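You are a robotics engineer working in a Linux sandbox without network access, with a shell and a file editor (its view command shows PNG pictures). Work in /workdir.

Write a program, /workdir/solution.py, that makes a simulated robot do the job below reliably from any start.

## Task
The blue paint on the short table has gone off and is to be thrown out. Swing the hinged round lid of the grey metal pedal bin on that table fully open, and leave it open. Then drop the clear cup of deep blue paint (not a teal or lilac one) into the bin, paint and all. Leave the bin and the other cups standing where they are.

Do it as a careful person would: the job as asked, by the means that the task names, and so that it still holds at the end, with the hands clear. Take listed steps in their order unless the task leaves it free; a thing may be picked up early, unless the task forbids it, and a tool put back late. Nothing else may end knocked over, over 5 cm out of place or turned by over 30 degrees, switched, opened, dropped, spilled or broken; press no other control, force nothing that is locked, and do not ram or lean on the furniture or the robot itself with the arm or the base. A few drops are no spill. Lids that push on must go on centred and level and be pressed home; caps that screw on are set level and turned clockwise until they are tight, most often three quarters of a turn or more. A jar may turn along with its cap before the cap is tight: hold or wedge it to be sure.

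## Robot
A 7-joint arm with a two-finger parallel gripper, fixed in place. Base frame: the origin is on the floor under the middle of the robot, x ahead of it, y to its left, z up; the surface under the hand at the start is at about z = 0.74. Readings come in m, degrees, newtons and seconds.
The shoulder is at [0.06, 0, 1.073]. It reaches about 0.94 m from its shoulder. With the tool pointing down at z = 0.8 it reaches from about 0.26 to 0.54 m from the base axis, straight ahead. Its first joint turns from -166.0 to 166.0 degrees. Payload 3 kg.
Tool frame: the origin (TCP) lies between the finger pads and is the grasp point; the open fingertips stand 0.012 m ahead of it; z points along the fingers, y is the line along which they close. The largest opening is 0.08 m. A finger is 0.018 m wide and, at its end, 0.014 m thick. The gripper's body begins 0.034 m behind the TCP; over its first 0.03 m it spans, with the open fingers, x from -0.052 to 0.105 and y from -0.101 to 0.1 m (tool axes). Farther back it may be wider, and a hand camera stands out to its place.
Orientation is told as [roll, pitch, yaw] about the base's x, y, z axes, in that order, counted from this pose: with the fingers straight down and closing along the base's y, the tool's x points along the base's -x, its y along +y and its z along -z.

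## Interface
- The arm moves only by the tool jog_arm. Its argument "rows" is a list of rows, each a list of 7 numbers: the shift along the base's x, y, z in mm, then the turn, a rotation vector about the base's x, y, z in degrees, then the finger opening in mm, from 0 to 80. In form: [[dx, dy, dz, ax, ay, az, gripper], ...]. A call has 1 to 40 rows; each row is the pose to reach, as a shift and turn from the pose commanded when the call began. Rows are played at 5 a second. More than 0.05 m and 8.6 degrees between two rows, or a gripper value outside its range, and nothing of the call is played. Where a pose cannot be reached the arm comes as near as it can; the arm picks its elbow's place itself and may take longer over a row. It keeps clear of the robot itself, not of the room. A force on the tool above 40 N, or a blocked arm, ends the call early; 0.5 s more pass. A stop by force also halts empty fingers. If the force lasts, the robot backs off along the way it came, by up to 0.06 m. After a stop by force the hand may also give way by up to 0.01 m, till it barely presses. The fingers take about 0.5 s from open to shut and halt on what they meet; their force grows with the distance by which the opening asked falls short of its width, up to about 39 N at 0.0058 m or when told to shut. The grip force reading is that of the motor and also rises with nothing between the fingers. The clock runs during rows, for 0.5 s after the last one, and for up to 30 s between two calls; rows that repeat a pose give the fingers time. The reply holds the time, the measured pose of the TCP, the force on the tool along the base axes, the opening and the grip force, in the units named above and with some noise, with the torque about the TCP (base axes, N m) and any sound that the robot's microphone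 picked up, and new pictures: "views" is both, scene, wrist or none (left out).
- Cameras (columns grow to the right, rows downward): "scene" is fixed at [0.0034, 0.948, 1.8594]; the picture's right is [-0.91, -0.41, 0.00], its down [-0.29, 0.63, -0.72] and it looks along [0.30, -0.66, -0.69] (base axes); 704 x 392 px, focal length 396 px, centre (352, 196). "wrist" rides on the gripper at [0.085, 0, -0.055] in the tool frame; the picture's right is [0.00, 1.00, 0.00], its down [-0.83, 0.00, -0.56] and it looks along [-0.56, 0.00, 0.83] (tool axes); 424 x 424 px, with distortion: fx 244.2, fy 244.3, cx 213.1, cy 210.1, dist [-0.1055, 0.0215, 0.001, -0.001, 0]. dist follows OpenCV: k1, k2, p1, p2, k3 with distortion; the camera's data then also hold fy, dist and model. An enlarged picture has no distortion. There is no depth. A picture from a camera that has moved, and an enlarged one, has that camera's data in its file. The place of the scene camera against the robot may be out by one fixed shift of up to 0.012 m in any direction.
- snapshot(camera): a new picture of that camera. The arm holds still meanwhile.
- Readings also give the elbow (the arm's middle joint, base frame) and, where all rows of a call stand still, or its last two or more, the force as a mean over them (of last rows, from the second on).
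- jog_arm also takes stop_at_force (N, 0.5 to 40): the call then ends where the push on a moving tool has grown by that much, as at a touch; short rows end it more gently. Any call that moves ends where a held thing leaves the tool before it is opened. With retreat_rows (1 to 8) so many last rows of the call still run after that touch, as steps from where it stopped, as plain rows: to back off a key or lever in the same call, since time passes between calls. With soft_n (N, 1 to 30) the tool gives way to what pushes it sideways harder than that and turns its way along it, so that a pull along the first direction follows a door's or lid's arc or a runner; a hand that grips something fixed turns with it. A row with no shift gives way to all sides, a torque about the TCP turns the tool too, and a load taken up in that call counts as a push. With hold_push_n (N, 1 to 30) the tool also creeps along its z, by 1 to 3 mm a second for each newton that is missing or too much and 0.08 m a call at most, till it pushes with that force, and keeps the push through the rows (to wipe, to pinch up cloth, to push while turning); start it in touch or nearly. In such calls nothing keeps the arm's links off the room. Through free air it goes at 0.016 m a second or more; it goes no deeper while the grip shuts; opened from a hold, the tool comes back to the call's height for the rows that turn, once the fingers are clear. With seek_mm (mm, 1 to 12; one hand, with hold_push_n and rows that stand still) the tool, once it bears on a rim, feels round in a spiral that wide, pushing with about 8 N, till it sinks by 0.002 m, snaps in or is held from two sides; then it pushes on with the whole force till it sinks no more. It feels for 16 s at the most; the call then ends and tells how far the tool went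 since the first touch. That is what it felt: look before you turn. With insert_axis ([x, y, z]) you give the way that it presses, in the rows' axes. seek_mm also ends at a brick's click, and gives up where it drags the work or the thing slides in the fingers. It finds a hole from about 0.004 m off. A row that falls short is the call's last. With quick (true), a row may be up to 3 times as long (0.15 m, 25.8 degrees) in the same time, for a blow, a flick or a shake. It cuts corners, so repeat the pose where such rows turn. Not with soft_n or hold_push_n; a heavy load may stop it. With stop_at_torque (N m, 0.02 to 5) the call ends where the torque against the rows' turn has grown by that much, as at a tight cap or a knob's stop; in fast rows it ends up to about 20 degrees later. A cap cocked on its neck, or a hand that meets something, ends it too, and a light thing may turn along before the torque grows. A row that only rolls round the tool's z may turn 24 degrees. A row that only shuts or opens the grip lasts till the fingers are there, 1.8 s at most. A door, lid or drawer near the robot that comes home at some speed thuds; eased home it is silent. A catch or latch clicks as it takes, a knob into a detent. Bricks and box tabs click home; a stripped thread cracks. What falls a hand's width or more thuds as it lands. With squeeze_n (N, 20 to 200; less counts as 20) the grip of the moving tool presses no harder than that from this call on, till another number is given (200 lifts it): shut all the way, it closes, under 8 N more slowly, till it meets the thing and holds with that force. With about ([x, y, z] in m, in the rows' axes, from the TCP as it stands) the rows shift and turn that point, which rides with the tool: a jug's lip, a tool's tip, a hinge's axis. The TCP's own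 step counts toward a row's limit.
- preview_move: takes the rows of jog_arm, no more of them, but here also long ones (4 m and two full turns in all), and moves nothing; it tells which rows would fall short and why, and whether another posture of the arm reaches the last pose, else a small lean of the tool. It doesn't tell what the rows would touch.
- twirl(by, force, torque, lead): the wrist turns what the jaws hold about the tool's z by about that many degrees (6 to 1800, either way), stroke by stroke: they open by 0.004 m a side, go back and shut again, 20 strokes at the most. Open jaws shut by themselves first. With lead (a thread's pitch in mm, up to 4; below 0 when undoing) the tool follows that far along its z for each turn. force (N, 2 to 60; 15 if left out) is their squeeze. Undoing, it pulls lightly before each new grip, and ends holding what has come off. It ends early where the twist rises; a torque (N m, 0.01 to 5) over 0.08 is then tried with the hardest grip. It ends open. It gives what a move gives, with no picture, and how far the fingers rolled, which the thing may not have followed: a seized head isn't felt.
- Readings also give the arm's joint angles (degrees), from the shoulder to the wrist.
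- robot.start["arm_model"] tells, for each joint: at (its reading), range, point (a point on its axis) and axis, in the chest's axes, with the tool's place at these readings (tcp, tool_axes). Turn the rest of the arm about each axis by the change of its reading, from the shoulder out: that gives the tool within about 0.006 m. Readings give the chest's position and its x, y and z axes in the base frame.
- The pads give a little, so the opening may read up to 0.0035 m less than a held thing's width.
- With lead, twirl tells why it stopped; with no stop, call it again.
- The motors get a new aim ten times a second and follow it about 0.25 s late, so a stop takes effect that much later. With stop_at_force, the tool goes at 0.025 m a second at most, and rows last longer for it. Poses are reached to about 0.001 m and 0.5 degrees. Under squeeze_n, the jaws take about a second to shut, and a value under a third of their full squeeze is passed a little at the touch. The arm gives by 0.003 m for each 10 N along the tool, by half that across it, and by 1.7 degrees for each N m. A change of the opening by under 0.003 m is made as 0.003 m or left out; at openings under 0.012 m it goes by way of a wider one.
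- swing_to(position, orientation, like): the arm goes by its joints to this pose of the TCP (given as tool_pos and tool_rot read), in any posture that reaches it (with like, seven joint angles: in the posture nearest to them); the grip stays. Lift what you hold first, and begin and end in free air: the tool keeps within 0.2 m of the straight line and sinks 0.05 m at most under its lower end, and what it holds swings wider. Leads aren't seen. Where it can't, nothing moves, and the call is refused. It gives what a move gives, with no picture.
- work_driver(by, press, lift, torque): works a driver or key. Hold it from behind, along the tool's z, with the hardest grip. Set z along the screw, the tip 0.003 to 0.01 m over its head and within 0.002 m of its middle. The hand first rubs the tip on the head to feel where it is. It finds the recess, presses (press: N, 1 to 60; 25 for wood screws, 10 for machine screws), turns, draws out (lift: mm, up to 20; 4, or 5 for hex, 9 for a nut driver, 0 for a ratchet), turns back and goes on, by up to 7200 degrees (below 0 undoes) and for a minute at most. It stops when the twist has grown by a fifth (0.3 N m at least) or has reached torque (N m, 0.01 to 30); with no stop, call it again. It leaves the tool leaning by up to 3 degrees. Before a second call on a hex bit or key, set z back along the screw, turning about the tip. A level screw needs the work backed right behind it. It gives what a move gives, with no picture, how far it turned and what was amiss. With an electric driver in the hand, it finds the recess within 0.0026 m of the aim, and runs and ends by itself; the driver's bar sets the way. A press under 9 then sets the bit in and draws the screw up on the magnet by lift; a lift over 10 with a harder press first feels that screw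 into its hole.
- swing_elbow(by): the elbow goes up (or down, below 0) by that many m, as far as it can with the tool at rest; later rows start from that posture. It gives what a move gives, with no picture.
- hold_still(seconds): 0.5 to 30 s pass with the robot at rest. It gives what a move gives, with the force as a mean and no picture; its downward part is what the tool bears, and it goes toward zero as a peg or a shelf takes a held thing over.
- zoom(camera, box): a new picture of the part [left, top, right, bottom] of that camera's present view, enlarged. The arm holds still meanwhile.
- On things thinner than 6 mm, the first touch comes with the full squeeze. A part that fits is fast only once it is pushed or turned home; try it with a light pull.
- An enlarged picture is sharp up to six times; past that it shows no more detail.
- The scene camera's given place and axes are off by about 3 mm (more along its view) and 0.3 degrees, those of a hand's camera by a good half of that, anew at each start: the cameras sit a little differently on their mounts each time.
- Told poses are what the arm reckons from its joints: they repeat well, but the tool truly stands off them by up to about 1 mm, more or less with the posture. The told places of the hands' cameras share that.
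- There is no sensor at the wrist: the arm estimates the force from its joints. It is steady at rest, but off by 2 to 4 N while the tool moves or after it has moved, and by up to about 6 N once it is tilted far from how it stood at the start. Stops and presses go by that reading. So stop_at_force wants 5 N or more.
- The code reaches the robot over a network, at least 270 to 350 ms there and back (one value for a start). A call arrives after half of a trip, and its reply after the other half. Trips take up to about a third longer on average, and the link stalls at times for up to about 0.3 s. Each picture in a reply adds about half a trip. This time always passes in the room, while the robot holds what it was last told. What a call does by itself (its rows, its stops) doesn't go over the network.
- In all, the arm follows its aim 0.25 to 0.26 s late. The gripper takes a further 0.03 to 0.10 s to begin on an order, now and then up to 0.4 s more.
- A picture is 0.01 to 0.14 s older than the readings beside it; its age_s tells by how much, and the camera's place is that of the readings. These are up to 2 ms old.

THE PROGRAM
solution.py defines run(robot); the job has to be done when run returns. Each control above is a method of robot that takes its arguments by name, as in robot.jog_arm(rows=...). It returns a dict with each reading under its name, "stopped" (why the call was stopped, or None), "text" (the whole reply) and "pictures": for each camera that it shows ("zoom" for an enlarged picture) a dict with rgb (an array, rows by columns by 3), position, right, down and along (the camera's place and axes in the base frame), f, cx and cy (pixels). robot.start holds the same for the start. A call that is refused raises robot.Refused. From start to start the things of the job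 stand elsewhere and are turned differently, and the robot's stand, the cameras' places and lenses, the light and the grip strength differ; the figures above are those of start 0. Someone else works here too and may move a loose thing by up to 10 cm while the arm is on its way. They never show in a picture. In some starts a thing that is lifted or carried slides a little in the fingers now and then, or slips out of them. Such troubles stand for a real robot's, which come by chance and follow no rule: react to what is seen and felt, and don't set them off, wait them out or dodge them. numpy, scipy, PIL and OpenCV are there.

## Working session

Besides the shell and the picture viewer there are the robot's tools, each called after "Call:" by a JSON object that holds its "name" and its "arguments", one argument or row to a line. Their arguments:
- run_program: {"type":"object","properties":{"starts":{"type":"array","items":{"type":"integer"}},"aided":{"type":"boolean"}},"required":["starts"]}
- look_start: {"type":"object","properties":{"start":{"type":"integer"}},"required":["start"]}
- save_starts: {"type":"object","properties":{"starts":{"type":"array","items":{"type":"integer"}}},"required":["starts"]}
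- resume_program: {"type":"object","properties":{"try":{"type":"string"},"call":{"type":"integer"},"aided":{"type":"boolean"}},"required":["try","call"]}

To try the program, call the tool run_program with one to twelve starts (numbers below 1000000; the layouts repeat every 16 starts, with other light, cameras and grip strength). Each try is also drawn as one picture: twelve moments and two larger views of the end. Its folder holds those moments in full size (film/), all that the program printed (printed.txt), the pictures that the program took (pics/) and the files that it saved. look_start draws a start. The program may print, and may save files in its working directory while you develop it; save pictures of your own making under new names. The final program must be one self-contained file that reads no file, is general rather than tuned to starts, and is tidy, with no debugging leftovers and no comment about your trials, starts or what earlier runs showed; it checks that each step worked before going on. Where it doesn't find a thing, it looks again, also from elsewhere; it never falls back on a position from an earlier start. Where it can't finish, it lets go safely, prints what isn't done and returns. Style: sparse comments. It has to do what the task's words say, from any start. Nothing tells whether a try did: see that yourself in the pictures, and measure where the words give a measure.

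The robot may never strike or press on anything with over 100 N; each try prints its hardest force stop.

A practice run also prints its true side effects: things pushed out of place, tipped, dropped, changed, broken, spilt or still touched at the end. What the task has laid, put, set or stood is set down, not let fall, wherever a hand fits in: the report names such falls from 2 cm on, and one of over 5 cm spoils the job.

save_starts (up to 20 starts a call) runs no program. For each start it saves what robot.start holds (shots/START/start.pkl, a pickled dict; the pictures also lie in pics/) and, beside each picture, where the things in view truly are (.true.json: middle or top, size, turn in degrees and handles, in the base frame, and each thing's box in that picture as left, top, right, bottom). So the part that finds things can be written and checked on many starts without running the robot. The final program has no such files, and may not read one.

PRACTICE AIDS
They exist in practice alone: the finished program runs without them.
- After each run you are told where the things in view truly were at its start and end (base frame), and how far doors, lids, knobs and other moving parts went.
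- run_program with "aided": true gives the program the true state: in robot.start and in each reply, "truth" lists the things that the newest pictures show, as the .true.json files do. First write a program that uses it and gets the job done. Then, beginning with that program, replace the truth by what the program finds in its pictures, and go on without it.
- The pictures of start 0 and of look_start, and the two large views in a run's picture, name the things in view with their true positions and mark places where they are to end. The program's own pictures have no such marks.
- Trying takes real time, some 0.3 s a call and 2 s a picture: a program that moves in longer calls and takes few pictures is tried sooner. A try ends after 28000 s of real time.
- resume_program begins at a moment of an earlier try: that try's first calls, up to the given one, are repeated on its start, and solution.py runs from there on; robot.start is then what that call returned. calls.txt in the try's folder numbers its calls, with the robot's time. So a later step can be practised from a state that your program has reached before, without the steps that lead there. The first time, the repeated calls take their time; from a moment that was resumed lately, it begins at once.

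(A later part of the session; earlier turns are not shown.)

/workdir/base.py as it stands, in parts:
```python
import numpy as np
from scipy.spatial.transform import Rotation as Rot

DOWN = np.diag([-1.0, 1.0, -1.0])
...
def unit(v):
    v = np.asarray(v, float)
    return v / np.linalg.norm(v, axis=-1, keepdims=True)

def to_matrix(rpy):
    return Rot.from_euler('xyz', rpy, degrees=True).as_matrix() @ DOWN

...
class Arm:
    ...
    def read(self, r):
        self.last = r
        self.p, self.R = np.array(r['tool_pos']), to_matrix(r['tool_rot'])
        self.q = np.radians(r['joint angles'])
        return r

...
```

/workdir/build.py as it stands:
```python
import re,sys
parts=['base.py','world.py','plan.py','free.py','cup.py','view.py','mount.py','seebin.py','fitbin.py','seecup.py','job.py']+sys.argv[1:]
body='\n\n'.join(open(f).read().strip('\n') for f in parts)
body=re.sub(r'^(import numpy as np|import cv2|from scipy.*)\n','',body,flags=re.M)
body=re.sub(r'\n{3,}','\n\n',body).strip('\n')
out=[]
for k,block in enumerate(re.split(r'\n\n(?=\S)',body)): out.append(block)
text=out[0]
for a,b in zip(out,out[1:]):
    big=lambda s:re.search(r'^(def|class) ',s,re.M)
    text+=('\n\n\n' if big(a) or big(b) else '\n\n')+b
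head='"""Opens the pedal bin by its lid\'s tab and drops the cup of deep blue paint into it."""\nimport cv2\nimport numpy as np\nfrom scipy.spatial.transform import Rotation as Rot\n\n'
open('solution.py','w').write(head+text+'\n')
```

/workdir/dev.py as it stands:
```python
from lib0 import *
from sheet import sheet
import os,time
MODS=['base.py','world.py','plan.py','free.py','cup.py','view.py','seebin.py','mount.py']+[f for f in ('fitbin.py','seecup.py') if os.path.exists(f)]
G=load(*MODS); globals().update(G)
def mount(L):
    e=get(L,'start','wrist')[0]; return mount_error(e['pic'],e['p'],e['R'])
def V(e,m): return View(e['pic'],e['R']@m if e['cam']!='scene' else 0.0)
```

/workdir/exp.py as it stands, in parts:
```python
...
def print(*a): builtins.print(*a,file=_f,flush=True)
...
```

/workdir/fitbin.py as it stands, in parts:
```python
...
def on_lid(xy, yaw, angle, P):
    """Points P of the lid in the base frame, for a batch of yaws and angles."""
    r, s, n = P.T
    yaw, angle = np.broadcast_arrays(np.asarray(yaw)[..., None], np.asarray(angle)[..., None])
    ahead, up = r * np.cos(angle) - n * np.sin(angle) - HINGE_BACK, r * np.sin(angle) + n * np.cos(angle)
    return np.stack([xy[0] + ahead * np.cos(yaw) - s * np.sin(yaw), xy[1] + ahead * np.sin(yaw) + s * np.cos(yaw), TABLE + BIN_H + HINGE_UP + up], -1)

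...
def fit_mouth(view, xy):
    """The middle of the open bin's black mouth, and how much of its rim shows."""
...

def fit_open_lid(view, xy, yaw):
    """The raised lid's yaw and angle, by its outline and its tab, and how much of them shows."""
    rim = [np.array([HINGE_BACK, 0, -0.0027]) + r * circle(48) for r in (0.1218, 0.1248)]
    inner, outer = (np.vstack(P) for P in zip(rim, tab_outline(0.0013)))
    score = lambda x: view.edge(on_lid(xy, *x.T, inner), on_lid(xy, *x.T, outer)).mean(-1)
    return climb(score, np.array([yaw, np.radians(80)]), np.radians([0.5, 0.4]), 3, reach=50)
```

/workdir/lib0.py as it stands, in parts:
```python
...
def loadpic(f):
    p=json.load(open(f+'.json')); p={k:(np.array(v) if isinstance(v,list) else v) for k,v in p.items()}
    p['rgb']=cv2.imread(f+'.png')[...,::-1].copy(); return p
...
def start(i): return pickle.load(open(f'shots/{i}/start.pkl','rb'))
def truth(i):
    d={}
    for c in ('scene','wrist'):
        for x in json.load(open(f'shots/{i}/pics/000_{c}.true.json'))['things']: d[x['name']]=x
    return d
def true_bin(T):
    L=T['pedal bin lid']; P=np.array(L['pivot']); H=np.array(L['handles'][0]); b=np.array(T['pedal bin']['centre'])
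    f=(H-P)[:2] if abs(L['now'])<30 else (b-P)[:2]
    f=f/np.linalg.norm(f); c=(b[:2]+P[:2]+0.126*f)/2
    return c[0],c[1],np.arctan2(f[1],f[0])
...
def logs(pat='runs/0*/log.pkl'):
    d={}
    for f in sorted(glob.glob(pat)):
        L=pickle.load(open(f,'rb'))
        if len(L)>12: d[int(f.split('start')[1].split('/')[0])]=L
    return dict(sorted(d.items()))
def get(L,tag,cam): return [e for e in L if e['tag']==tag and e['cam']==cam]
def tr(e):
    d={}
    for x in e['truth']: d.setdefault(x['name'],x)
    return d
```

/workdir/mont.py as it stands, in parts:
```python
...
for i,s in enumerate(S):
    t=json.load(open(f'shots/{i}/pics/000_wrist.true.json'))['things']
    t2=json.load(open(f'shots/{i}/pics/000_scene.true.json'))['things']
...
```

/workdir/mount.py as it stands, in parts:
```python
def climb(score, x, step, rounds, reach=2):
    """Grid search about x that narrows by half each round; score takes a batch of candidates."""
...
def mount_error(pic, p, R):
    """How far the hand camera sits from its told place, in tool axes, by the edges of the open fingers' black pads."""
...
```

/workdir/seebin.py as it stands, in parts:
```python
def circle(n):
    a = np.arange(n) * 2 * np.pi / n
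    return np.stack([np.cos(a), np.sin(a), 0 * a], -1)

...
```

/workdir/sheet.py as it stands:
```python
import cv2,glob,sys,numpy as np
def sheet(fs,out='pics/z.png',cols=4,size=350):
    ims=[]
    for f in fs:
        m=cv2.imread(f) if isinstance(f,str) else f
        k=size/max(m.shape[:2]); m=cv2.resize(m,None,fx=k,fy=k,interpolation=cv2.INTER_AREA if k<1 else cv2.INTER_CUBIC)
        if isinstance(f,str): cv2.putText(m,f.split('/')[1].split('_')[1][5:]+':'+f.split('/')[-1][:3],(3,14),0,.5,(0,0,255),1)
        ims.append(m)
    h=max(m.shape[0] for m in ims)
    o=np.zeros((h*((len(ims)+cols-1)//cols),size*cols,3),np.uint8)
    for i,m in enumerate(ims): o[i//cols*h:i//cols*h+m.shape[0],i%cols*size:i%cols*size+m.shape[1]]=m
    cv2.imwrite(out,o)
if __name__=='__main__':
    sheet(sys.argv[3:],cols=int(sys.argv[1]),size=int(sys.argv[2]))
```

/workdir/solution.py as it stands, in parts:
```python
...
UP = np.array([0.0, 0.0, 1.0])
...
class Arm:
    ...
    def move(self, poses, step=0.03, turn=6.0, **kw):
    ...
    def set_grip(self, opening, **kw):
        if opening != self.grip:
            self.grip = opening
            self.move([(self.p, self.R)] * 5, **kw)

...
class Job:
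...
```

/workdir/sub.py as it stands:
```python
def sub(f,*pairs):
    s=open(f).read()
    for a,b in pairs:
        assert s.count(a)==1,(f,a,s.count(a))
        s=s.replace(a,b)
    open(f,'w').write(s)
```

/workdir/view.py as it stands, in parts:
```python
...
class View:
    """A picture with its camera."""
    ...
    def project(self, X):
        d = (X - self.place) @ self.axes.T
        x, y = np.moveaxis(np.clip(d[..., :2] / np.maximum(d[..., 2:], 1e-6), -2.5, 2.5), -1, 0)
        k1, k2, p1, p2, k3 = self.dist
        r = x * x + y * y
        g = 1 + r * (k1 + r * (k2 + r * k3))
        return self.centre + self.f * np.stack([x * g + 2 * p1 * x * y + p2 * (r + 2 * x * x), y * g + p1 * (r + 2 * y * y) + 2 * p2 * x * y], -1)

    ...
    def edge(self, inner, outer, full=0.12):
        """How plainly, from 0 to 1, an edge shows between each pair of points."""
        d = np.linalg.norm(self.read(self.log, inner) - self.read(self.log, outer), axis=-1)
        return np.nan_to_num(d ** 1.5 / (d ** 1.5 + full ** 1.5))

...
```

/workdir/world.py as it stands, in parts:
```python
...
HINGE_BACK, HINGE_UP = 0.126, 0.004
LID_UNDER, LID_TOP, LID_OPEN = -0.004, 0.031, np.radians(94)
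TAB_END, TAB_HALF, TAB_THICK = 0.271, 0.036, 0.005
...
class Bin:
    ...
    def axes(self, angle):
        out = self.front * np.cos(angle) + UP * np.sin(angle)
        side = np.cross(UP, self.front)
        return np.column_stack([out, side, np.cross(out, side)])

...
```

View /workdir/runs/015_start102/film.png

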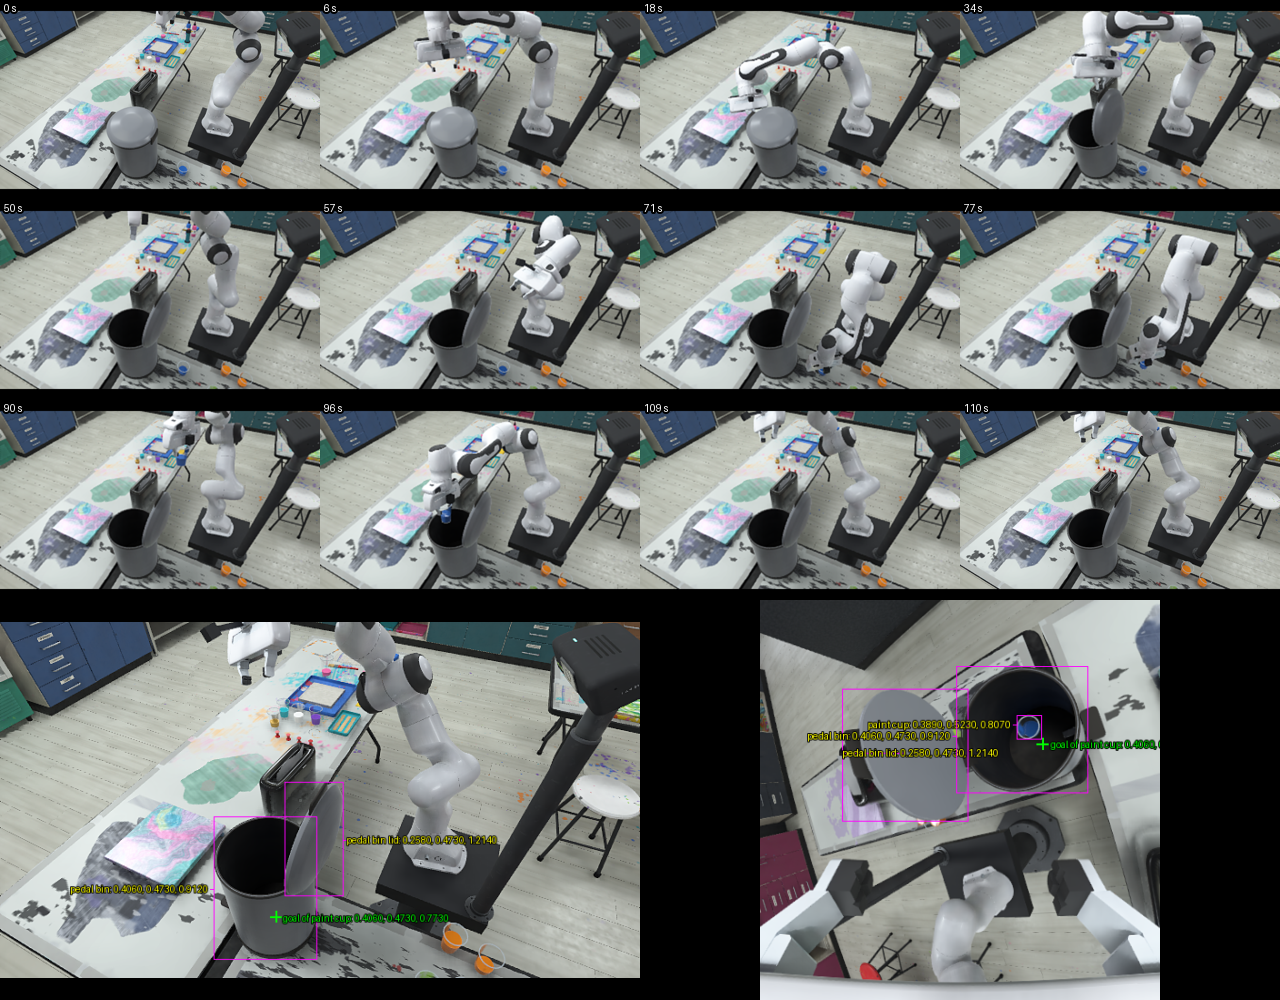

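Call:
{"name": "run_program", "arguments": {
  "starts": [103,104,105,106,107,108,109,110,111,112]
}}

```text
start 103: the program ran to its end; ended at 97 s after 42 calls; force stops 0; side effects: none; picture: runs/016_start103/film.png
truly, at the start (base frame, m): pedal bin lid middle [0.316, 0.418, 1.103], turned to -0.0 degrees (shut 0.0, open 94.0); paint cup middle [0.083, 0.364, 0.783], turned 129.0 degrees; pedal bin middle [0.317, 0.418, 0.912], turned -85.0 degrees
truly, at the end (base frame, m): pedal bin lid middle [0.464, 0.43, 1.214], turned to 94.0 degrees (shut 0.0, open 94.0); paint cup middle [0.292, 0.427, 0.807], turned 123.0 degrees; pedal bin middle [0.317, 0.418, 0.912], turned -85.0 degrees
truly, parts that move: pedal bin lid turns from 0 (shut) to 94 (open) degrees: -0 at the start, -0 to 94 on the way, 94 at the end; pedal turns from 0 (shut) to 6 (open) degrees: -0 at the start, -0 to -0 on the way, -0 at the end
Done: the lid stands open at 94 degrees and the blue cup is in the bin.

start 104: the program ran to its end; ended at 112 s after 44 calls; force stops 0; side effects: none; picture: runs/016_start104/film.png
truly, at the start (base frame, m): pedal bin lid middle [0.463, 0.53, 1.103], turned to -0.0 degrees (shut 0.0, open 94.0); paint cup middle [0.212, 0.574, 0.783], turned 89.0 degrees; pedal bin middle [0.462, 0.53, 0.912], turned 74.0 degrees
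truly, at the end (base frame, m): pedal bin lid middle [0.32, 0.572, 1.214], turned to 94.0 degrees (shut 0.0, open 94.0); paint cup middle [0.457, 0.537, 0.807], turned 142.0 degrees; pedal bin middle [0.462, 0.53, 0.912], turned 74.0 degrees
truly, parts that move: pedal bin lid turns from 0 (shut) to 94 (open) degrees: -0 at the start, -0 to 94 on the way, 94 at the end; pedal turns from 0 (shut) to 6 (open) degrees: -0 at the start, -0 to -0 on the way, -0 at the end
Done: the lid stands open at 94 degrees and the blue cup is in the bin.

start 105: the program ran to its end; ended at 102 s after 45 calls; force stops 0; side effects: none; picture: runs/016_start105/film.png
truly, at the start (base frame, m): pedal bin lid middle [0.439, 0.521, 1.103], turned to -0.0 degrees (shut 0.0, open 94.0); paint cup middle [0.161, 0.45, 0.783], turned -37.0 degrees; pedal bin middle [0.44, 0.521, 0.912], turned -114.0 degrees
truly, at the end (base frame, m): pedal bin lid middle [0.575, 0.461, 1.214], turned to 94.0 degrees (shut 0.0, open 94.0); paint cup middle [0.437, 0.529, 0.807], turned -70.0 degrees; pedal bin middle [0.44, 0.521, 0.912], turned -114.0 degrees
truly, parts that move: pedal bin lid turns from 0 (shut) to 94 (open) degrees: -0 at the start, -0 to 94 on the way, 94 at the end; pedal turns from 0 (shut) to 6 (open) degrees: -0 at the start, -0 to -0 on the way, -0 at the end
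Done: the lid stands open at 94 degrees and the blue cup is in the bin.

start 106: the program ran to its end; ended at 112 s after 46 calls; force stops 0; side effects: none; picture: runs/016_start106/film.png
truly, at the start (base frame, m): pedal bin lid middle [0.388, 0.511, 1.103], turned to -0.0 degrees (shut 0.0, open 94.0); paint cup middle [0.099, 0.45, 0.783], turned -153.0 degrees; pedal bin middle [0.387, 0.511, 0.912], turned 100.0 degrees
truly, at the end (base frame, m): pedal bin lid middle [0.241, 0.486, 1.214], turned to 94.0 degrees (shut 0.0, open 94.0); paint cup middle [0.366, 0.509, 0.807], turned 105.0 degrees; pedal bin middle [0.387, 0.511, 0.912], turned 100.0 degrees
truly, parts that move: pedal bin lid turns from 0 (shut) to 94 (open) degrees: -0 at the start, -0 to 94 on the way, 94 at the end; pedal turns from 0 (shut) to 6 (open) degrees: -0 at the start, -0 to -0 on the way, -0 at the end
Done: the lid stands open at 93 degrees and the blue cup is in the bin.

start 107: the program ran to its end; ended at 109 s after 45 calls; force stops 0; side effects: none; picture: runs/016_start107/film.png
truly, at the start (base frame, m): pedal bin lid middle [0.339, 0.457, 1.103], turned to -0.0 degrees (shut 0.0, open 94.0); paint cup middle [-0.01, 0.423, 0.783], turned -148.0 degrees; pedal bin middle [0.34, 0.457, 0.912], turned -108.0 degrees
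truly, at the end (base frame, m): pedal bin lid middle [0.481, 0.411, 1.214], turned to 94.0 degrees (shut 0.0, open 94.0); paint cup middle [0.336, 0.442, 0.807], turned 171.0 degrees; pedal bin middle [0.34, 0.457, 0.912], turned -108.0 degrees
truly, parts that move: pedal bin lid turns from 0 (shut) to 94 (open) degrees: -0 at the start, -0 to 94 on the way, 94 at the end; pedal turns from 0 (shut) to 6 (open) degrees: -0 at the start, -0 to -0 on the way, -0 at the end
Done: the lid stands open at 94 degrees and the blue cup is in the bin.

start 108: the program ran to its end; ended at 99 s after 43 calls; force stops 0; side effects: none; picture: runs/016_start108/film.png
truly, at the start (base frame, m): pedal bin lid middle [0.5, 0.527, 1.103], turned to -0.0 degrees (shut 0.0, open 94.0); paint cup middle [0.163, 0.291, 0.783], turned 84.0 degrees; pedal bin middle [0.501, 0.527, 0.912], turned -86.0 degrees
truly, at the end (base frame, m): pedal bin lid middle [0.649, 0.537, 1.214], turned to 94.0 degrees (shut 0.0, open 94.0); paint cup middle [0.512, 0.537, 0.807], turned 121.0 degrees; pedal bin middle [0.501, 0.527, 0.912], turned -86.0 degrees
truly, parts that move: pedal bin lid turns from 0 (shut) to 94 (open) degrees: -0 at the start, -0 to 94 on the way, 94 at the end; pedal turns from 0 (shut) to 6 (open) degrees: -0 at the start, -0 to -0 on the way, -0 at the end
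Done: the lid stands open at 94 degrees and the blue cup is in the bin.

start 109: the program ran to its end; ended at 102 s after 44 calls; force stops 0; side effects: none; picture: runs/016_start109/film.png
truly, at the start (base frame, m): pedal bin lid middle [0.337, 0.711, 1.103], turned to -0.0 degrees (shut 0.0, open 94.0); paint cup middle [0.031, 0.428, 0.783], turned 135.0 degrees; pedal bin middle [0.338, 0.711, 0.912], turned -98.0 degrees
truly, at the end (base frame, m): pedal bin lid middle [0.484, 0.69, 1.214], turned to 94.0 degrees (shut 0.0, open 94.0); paint cup middle [0.349, 0.715, 0.807], turned 81.0 degrees; pedal bin middle [0.338, 0.711, 0.912], turned -98.0 degrees
truly, parts that move: pedal bin lid turns from 0 (shut) to 94 (open) degrees: -0 at the start, -0 to 94 on the way, 94 at the end; pedal turns from 0 (shut) to 6 (open) degrees: -0 at the start, -0 to -0 on the way, -0 at the end
Done: the lid stands open at 94 degrees and the blue cup is in the bin.

start 110: the program ran to its end; ended at 97 s after 43 calls; force stops 0; side effects: none; picture: runs/016_start110/film.png
truly, at the start (base frame, m): pedal bin lid middle [0.41, 0.436, 1.103], turned to -0.0 degrees (shut 0.0, open 94.0); paint cup middle [0.108, 0.378, 0.783], turned 149.0 degrees; pedal bin middle [0.411, 0.436, 0.912], turned -110.0 degrees
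truly, at the end (base frame, m): pedal bin lid middle [0.55, 0.386, 1.214], turned to 94.0 degrees (shut 0.0, open 94.0); paint cup middle [0.412, 0.442, 0.807], turned 126.0 degrees; pedal bin middle [0.411, 0.436, 0.912], turned -110.0 degrees
truly, parts that move: pedal bin lid turns from 0 (shut) to 94 (open) degrees: -0 at the start, -0 to 94 on the way, 94 at the end; pedal turns from 0 (shut) to 6 (open) degrees: -0 at the start, -0 to -0 on the way, -0 at the end
Done: the lid stands open at 94 degrees and the blue cup is in the bin.

start 111: the program ran to its end; ended at 99 s after 42 calls; force stops 0; side effects: none; picture: runs/016_start111/film.png
truly, at the start (base frame, m): pedal bin lid middle [0.636, 0.127, 1.103], turned to -0.0 degrees (shut 0.0, open 94.0); paint cup middle [0.257, 0.252, 0.783], turned -133.0 degrees; pedal bin middle [0.636, 0.126, 0.912], turned 177.0 degrees
truly, at the end (base frame, m): pedal bin lid middle [0.628, -0.022, 1.214], turned to 94.0 degrees (shut 0.0, open 94.0); paint cup middle [0.635, 0.134, 0.807], turned -129.0 degrees; pedal bin middle [0.636, 0.126, 0.912], turned 177.0 degrees
truly, parts that move: pedal bin lid turns from 0 (shut) to 94 (open) degrees: -0 at the start, -0 to 94 on the way, 94 at the end; pedal turns from 0 (shut) to 6 (open) degrees: -0 at the start, -0 to -0 on the way, -0 at the end
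Done: the lid stands open at 94 degrees and the blue cup is in the bin.

start 112: the program ran to its end; ended at 174 s after 65 calls; force stops 0; side effects: none; picture: runs/016_start112/film.png
truly, at the start (base frame, m): pedal bin lid middle [0.286, 0.48, 1.103], turned to -0.0 degrees (shut 0.0, open 94.0); paint cup middle [0.055, 0.437, 0.783], turned -32.0 degrees; pedal bin middle [0.285, 0.479, 0.912], turned 149.0 degrees
truly, at the end (base frame, m): pedal bin lid middle [0.208, 0.352, 1.214], turned to 94.0 degrees (shut 0.0, open 94.0); paint cup middle [0.245, 0.432, 0.791], turned -36.0 degrees; pedal bin middle [0.285, 0.478, 0.912], turned 148.0 degrees
truly, parts that move: pedal bin lid turns from 0 (shut) to 94 (open) degrees: -0 at the start, -0 to 94 on the way, 94 at the end; pedal turns from 0 (shut) to 6 (open) degrees: -0 at the start, -0 to -0 on the way, -0 at the end
Done: the lid stands open at 94 degrees and the blue cup is in the bin.
```

```bash
cd /workdir && cat runs/016_start112/calls.txt | tr '\n' ';'; ls runs/016_start112 runs/016_start112/pics; python3 sheet.py 6 300 runs/016_start112/pics/*.png
```

```text
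1 3.1 s swing_to;2 3.4 s snapshot;3 4.5 s zoom;4 16.0 s jog_arm;5 20.0 s swing_to;6 22.0 s swing_to;7 24.6 s swing_to;8 25.6 s jog_arm;9 25.9 s snapshot;10 30.0 s jog_arm;11 45.7 s jog_arm;12 50.3 s jog_arm;13 53.3 s jog_arm;14 55.5 s jog_arm;15 58.2 s swing_to;16 60.8 s swing_to;17 61.1 s snapshot;18 61.6 s zoom;19 66.2 s swing_to;20 68.3 s swing_to;21 70.2 s swing_to;22 70.5 s snapshot;23 71.0 s zoom;24 74.1 s swing_to;25 76.3 s jog_arm;26 76.6 s snapshot;27 77.1 s zoom;28 78.2 s jog_arm;29 81.8 s jog_arm;30 82.1 s snapshot;31 84.9 s jog_arm;32 87.3 s jog_arm;33 94.1 s jog_arm;34 97.3 s jog_arm;35 100.6 s jog_arm;36 100.9 s snapshot;37 103.4 s jog_arm;38 105.4 s jog_arm;39 106.6 s jog_arm;40 108.4 s swing_to;41 108.7 s snapshot;42 109.2 s zoom;43 110.8 s swing_to;44 111.2 s snapshot;45 111.6 s zoom;46 118.8 s jog_arm;47 120.3 s swing_to;48 121.3 s jog_arm;49 125.1 s jog_arm;50 130.8 s jog_arm;51 133.8 s jog_arm;52 136.0 s jog_arm;53 141.7 s swing_to;54 142.0 s snapshot;55 142.5 s zoom;56 149.7 s jog_arm;57 152.7 s swing_to;58 153.7 s jog_arm;59 157.5 s jog_arm;60 164.5 s jog_arm;61 167.5 s jog_arm;62 169.7 s jog_arm;63 173.3 s swing_to;64 173.6 s snapshot;65 174.1 s zoom;runs/016_start112:
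calls.txt
film
film.png
pics
printed.txt
solution.py

runs/016_start112/pics:
000_scene.json
000_scene.png
000_wrist.json
000_wrist.png
002_wrist.json
002_wrist.png
003_zoom.json
003_zoom.png
011_wrist.json
011_wrist.png
023_wrist.json
023_wrist.png
024_zoom.json
024_zoom.png
029_wrist.json
029_wrist.png
030_zoom.json
030_zoom.png
034_wrist.json
034_wrist.png
035_zoom.json
035_zoom.png
039_wrist.json
039_wrist.png
048_wrist.json
048_wrist.png
054_wrist.json
054_wrist.png
055_zoom.json
055_zoom.png
057_wrist.json
057_wrist.png
058_zoom.json
058_zoom.png
071_wrist.json
071_wrist.png
072_zoom.json
072_zoom.png
084_wrist.json
084_wrist.png
085_zoom.json
085_zoom.png
```

View /workdir/pics/z.png

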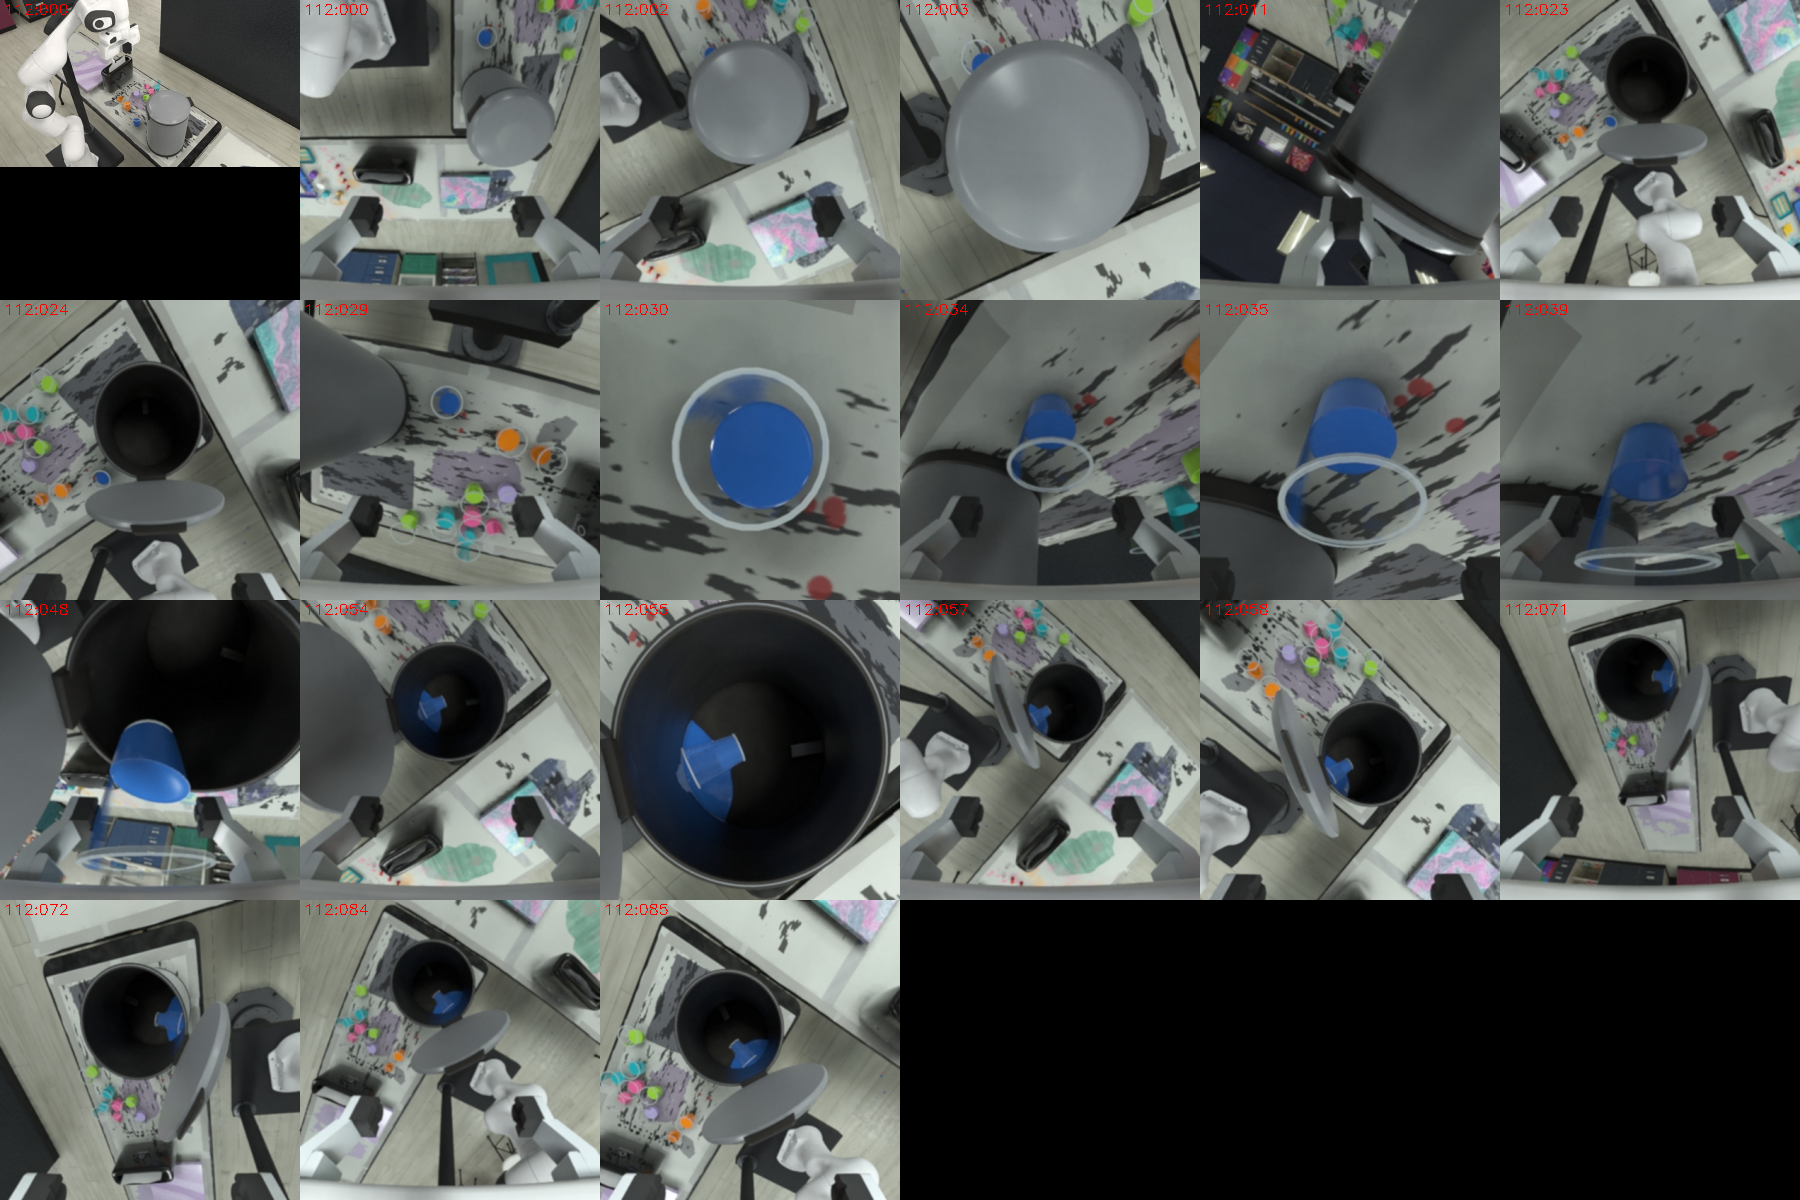

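View /workdir/runs/016_start112/film.png

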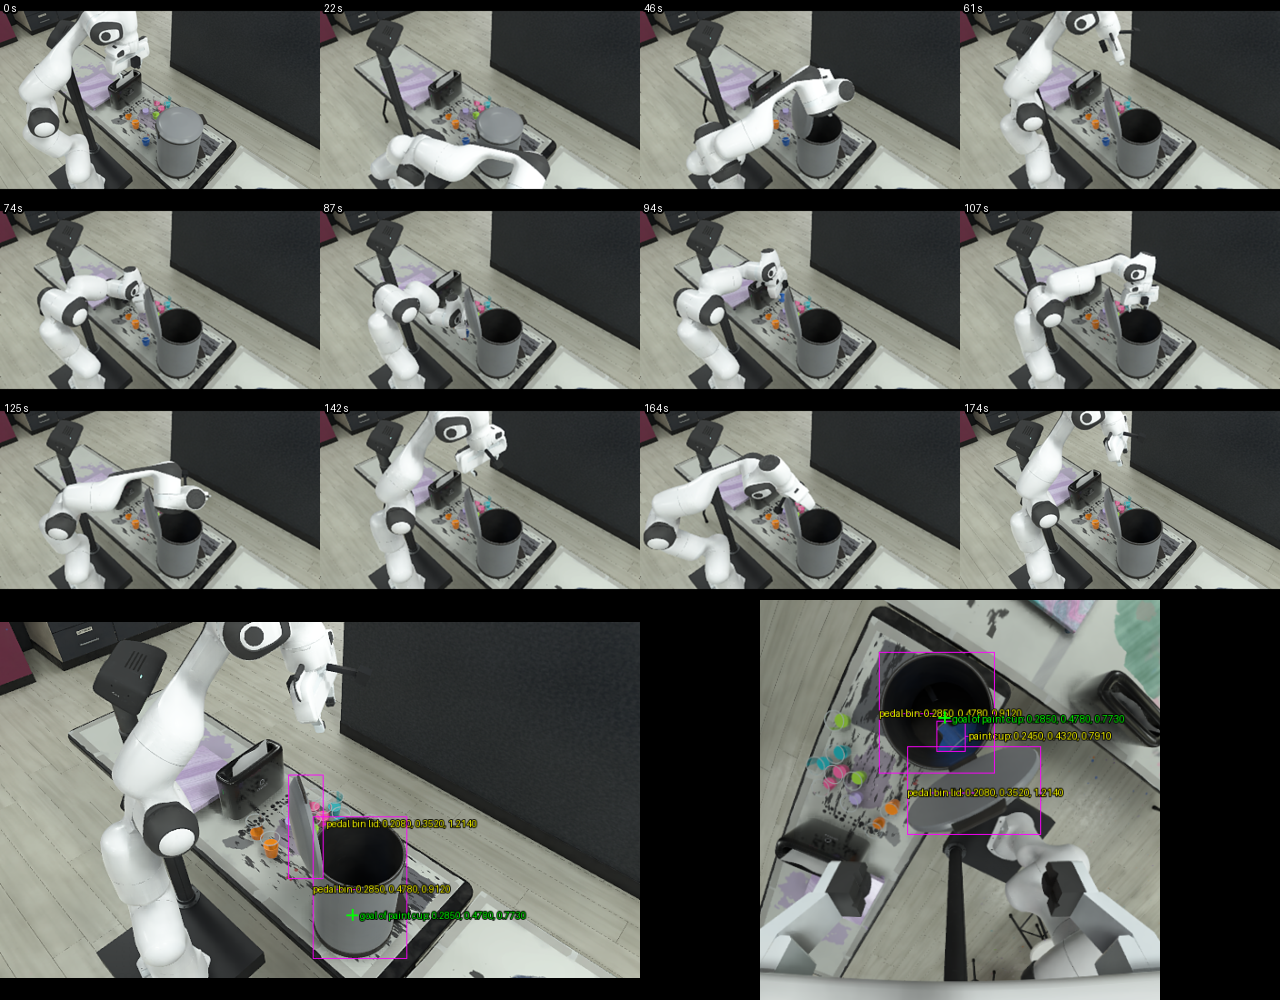

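```bash
cd /workdir && python3 - <<'E'
s=open('fitbin.py').read()
a=s.index("def fit_open_lid")
s=s[:a]+'''LID_PROFILE = [(0.1233, -0.0027), (0.1251, 0.006), (0.116, 0.015), (0.095, 0.024), (0.05, 0.03)]
LID_SHAPE = np.vstack([[HINGE_BACK, 0, n] + r * circle(60) for r, n in LID_PROFILE])
TAB_SHAPE = np.array([[r, k * s, n] for r, s in ((0.249, 0.037), (0.268, 0.034), (TAB_END, 0.03)) for k in (-1, 1) for n in (0, TAB_THICK)])

def silhouette(view, bin_, shape, count):
    """Pairs of points, in lid axes, just inside and outside a convex part's outline in the picture."""
    A = bin_.axes(bin_.angle)
    uv = view.project(bin_.hinge + shape @ A.T)
    hull = ConvexHull(uv).vertices
    hull = np.append(hull, hull[0])
    sides = np.diff(uv[hull], axis=0)
    run = np.append(0, np.cumsum(np.linalg.norm(sides, axis=1)))
    at = (np.arange(count) + 0.5) / count * run[-1]
    P = np.column_stack([np.interp(at, run, c) for c in shape[hull].T])
    out = 0.0013 * unit(sides[np.searchsorted(run, at) - 1, ::-1] * [1, -1]) @ view.axes[:2] @ A
    return P - out, P + out

def fit_open_lid(view, xy, yaw):
    """The raised lid's yaw and angle, by its outline and its tab's, and how much of them shows."""
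    x, angle = np.array([yaw, np.radians(80)]), LID_OPEN
    for reach in (50, 8):
        parts = [silhouette(view, Bin(*xy, x[0], angle), shape, count) for shape, count in ((LID_SHAPE, 56), (TAB_SHAPE, 28))]
        inner, outer = (np.vstack(P) for P in zip(*parts))
        x, seen = climb(lambda x: view.edge(on_lid(xy, *x.T, inner), on_lid(xy, *x.T, outer)).mean(-1), x, np.radians([0.5, 0.4]), 3, reach)
        angle = x[1]
    return x, seen
'''
open('fitbin.py','w').write(s)
from sub import sub
sub('base.py',("from scipy.spatial.transform","from scipy.spatial import ConvexHull\nfrom scipy.spatial.transform"))
sub('build.py',("\\nfrom scipy.spatial.transform","\\nfrom scipy.spatial import ConvexHull\\nfrom scipy.spatial.transform"))
E
cat > t_lid.py <<'E'
from dev import *
import glob
D=logs(); items=[]
for k,L in D.items():
    m=mount(L); e=get(L,'open','zoom')[0]; x,y,yaw=true_bin(tr(e)); items.append((k,V(e,m),np.array([x,y]),yaw))
for d in sorted(glob.glob('runs/01[56]_start*')):
    k=int(d.split('start')[1]); x,y,yaw=true_bin(truth(k%16)); s=start(k%16); R0=to_matrix(s['tool_rot']); w=loadpic(d+'/pics/000_wrist')
    m=mount_error(w,np.array(s['tool_pos']),R0); A0=np.array([w['right'],w['down'],w['along']])
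    zs=sorted(glob.glob(d+'/pics/*_zoom.png'))
    for f in [zs[1]]+zs[5:]:
        p=loadpic(f[:-4]); q=loadpic(f[:-12]+'%03d_wrist'%(int(f[-12:-9])-1)); R=np.array([q['right'],q['down'],q['along']]).T@A0@R0
        items.append((f[9:-9].replace('/pics',''),View(p,R@m),np.array([x,y]),yaw))
if __name__=='__main__':
  for k,v,T,yaw in items:
    c,s=fit_mouth(v,T+.01); (ya,an),s2=fit_open_lid(v,c,yaw+.02); b=Bin(*T,yaw); d=(v.place-b.hinge)@b.axes(LID_OPEN)
    print(k,((c-T)*1000).round(1),round(s,2),np.degrees([ya-yaw,an]).round(1),round(s2,2),'front',round(-d[2],2))
E
python3 t_lid.py
```

```text
Traceback (most recent call last):
  File "/workdir/t_lid.py", line 11, in <module>
    p=loadpic(f[:-4]); q=loadpic(f[:-12]+'%03d_wrist'%(int(f[-12:-9])-1)); R=np.array([q['right'],q['down'],q['along']]).T@A0@R0
                         ~~~~~~~^^^^^^^^^^^^^^^^^^^^^^^^^^^^^^^^^^^^^^^^^
  File "/workdir/lib0.py", line 3, in loadpic
    p=json.load(open(f+'.json')); p={k:(np.array(v) if isinstance(v,list) else v) for k,v in p.items()}
                ~~~~^^^^^^^^^^^
FileNotFoundError: [Errno 2] No such file or directory: 'runs/016_start105/pics/026_wrist.json'
```

```bash
cd /workdir && python3 - <<'E'
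from sub import sub
sub('t_lid.py',("q=loadpic(f[:-12]+'%03d_wrist'%(int(f[-12:-9])-1))","q=loadpic(max(g for g in glob.glob(d+'/pics/*_wrist.png') if g<f)[:-4])"))
E
python3 t_lid.py
```

```text
16 [1.8 1.8] 0.73 [ 0.3 94.5] 0.73 front 0.15
17 [-0.5  1.4] 0.7 [-0.2 94. ] 0.74 front 0.28
18 [0.6 2.5] 0.67 [ 0.  93.2] 0.82 front 0.3
19 [ 1.4 -0.5] 0.71 [-0.5 93.2] 0.82 front 0.35
20 [-0.5  1.4] 0.65 [-0.2 94.2] 0.81 front 0.25
21 [-2.4  2.1] 0.68 [-0.5 93.3] 0.88 front 0.26
22 [ 1.  -1.6] 0.7 [ 0.  93.6] 0.72 front 0.24
23 [-2.  -0.1] 0.69 [-0.2 93.7] 0.84 front 0.28
24 [1.  1.8] 0.73 [ 0.3 93.9] 0.7 front 0.24
25 [-2.   3.6] 0.68 [-0.4 93.3] 0.8 front 0.29
26 [-2. -2.] 0.72 [ 0.1 93.5] 0.75 front 0.21
27 [0.3 0.6] 0.67 [-0.4 94. ] 0.79 front 0.29
28 [ 0.6 -0.1] 0.68 [ 0.1 94.1] 0.83 front 0.3
29 [0.3 2.5] 0.66 [-0.4 94.3] 0.85 front 0.29
30 [0.2 0.3] 0.7 [ 0. 94.] 0.83 front 0.3
31 [ 3.3 -1.3] 0.67 [-0.5 94. ] 0.84 front 0.28
start100/023 [1.  1.8] 0.66 [ 0.5 93.7] 0.83 front 0.29
start100/056 [-0.1  1.4] 0.66 [ 0.5 93.7] 0.84 front 0.26
start101/026 [-3.5 -0.9] 0.64 [ 0.3 94.8] 0.78 front 0.1
start101/061 [-3.9 -1.6] 0.67 [-0.4 94.4] 0.86 front 0.2
start102/021 [2.1 1.7] 0.68 [-0.2 94.1] 0.74 front 0.25
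start102/057 [2.1 2.1] 0.65 [-0.4 94.5] 0.77 front 0.28
start103/023 [4.  0.3] 0.68 [ 0.4 93.2] 0.86 front 0.29
start103/055 [-1.2  2.1] 0.67 [ 0.  93.4] 0.87 front 0.24
start104/023 [-2.4  1. ] 0.74 [-0.1 93.5] 0.69 front 0.21
start104/058 [-3.1 -0.1] 0.72 [ 0.  92.6] 0.8 front 0.29
start105/027 [ 0.3 -0.1] 0.71 [-0.1 93.7] 0.79 front 0.28
start105/058 [0.3 0.2] 0.7 [-0.6 93.5] 0.78 front 0.29
start106/023 [-4.3  1. ] 0.73 [ 0.3 93.4] 0.84 front 0.11
start106/061 [-3.9  1.4] 0.71 [ 0.6 93.1] 0.75 front 0.21
start107/027 [ 1.4 -0.1] 0.69 [-0.4 92.7] 0.77 front 0.28
start107/059 [ 1.4 -0.9] 0.69 [-0.1 93.4] 0.79 front 0.28
start108/023 [ 0.2 -3.5] 0.68 [-0.2 93.8] 0.86 front 0.28
start108/055 [ 1.  -4.2] 0.67 [-0.1 94. ] 0.84 front 0.28
start109/023 [-0.1 -1.2] 0.67 [-0.4 93.4] 0.86 front 0.32
start109/058 [-0.9 -1.6] 0.66 [-0.5 93.2] 0.82 front 0.29
start110/024 [-3.9  0.3] 0.71 [ 0.3 93.9] 0.83 front 0.27
start110/055 [-4.2  0.2] 0.71 [ 0.  93.3] 0.84 front 0.32
start111/023 [-0.1  1.4] 0.69 [-0.2 94.6] 0.84 front 0.28
start111/055 [-0.9  1.4] 0.69 [-0.4 94.2] 0.83 front 0.29
start112/024 [-2.4  1.7] 0.7 [ 0.5 94.3] 0.76 front 0.12
start112/058 [-4.6 -2.8] 0.61 [ 0.  94.2] 0.69 front 0.04
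start112/072 [ 3.2 -0.5] 0.61 [-0.9 94.4] 0.75 front 0.07
start112/085 [0.2 1. ] 0.66 [-0.2 94.4] 0.75 front 0.13
```

```bash
cd /workdir && cp solution.py old/solution_v1.py && cat > inj.py <<'E'
import builtins
_f=open('dbg.txt','w')
def dbg(*a): builtins.print(*a,file=_f,flush=True)
_run=run
def run(robot):
    T={t['name']:t for t in robot.start['truth']}; c=T['pedal bin']['centre']
    B=[(.395,.73),(.412,.754),(.406,.473),(.317,.418),(.462,.53),(.44,.521),(.387,.511),(.34,.457),(.501,.527),(.338,.711),(.411,.436),(.636,.126),(.285,.479)]
    lay=(4+int(np.argmin([np.hypot(c[0]-x,c[1]-y) for x,y in B])))%16
    S=SCEN[lay]; dbg('scenario',lay,S); n={}
    def first(k):
        n[k]=n.get(k,0)+1; return n[k]==1
    def wrap(name,f=None):
        old=getattr(Job,name)
        def new(self,*a,**k):
            r=f(old,self,*a,**k) if f else old(self,*a,**k)
            b=self.bin
            dbg(self.arm.last['clock'],name,r if not isinstance(r,(View,tuple)) else '',(b.xy.round(3),np.degrees([b.yaw,b.angle]).round(1)) if isinstance(b,Bin) else None,self.arm.last['stopped'],self.arm.last['width'])
            return r
        setattr(Job,name,new)
    def f_bin(old,self):
        old(self)
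        if first('bin'):
            b=self.bin
            if 'binside' in S: self.bin=Bin(*(b.xy+0.06*np.cross(UP,b.front)[:2]),b.yaw)
            if 'binnear' in S: self.bin=Bin(*(b.xy-0.02*b.front[:2]),b.yaw)
            if 'binfar' in S: self.bin=Bin(*(b.xy+0.016*b.front[:2]),b.yaw)
    def f_lift(old,self,past,trust):
        if first('lift'):
            if 'short' in S: past=-0.018
            if 'binnear' in S or 'binfar' in S: trust=True
        return old(self,past,trust)
    def f_cup(old,self):
        xy,o=old(self)
        if first('cup'):
            if 'cupfar' in S: xy=xy+[-.05,-.05]
            if 'cupnear' in S: xy=xy+[-.012,.01]
        return xy,o
    def f_carry(old,self,poses,**k):
        if 'slip' in S and first('carry'):
            a=self.arm; a.move([(a.p+.012*UP,a.R)]); a.set_grip(80); a.move([(a.p+.06*UP,a.R)]); a.set_grip(0); return False
        return old(self,poses,**k)
    def f_drop(old,self,m):
        if 'mouthoff' in S and first('drop'): b=self.bin; self.bin=Bin(*(b.xy+[.03,-.04]),b.yaw,b.angle)
        return old(self,m)
    if 'giveup' in S: globals()['mouth_below']=lambda *a:False
    if 'blind' in S:
        init=Job.__init__
        def ini(self,r):
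            init(self,r)
            for v in self.views: v.rgb[:]=100; v.log[:]=4
        Job.__init__=ini
        snap=Job.snapshot
        def sn(self,camera='wrist'):
            v=snap(self,camera)
            if camera=='scene': v.rgb[:]=100; v.log[:]=4
            return v
        Job.snapshot=sn
        ml=Job.measure_lid
        def m2(self): ml(self); self.views[-1].rgb[:]=100
        Job.measure_lid=m2
    wrap('find_shut_bin',f_bin); wrap('lift_lid',f_lift); wrap('find_cup',f_cup); wrap('carry',f_carry); wrap('drop_cup',f_drop)
    for k in ('look','measure_lid','take_cup','cup_in_bin','let_go','measure_cup'): wrap(k)
    _run(robot)
SCEN={4:['binside','cupfar'],5:['short','cupnear'],6:['slip','short'],7:['binnear','mouthoff'],8:['giveup'],13:['blind'],14:['binfar','slip'],0:['short','cupfar']}
E
python3 build.py inj.py
```

```text
(no output)
```

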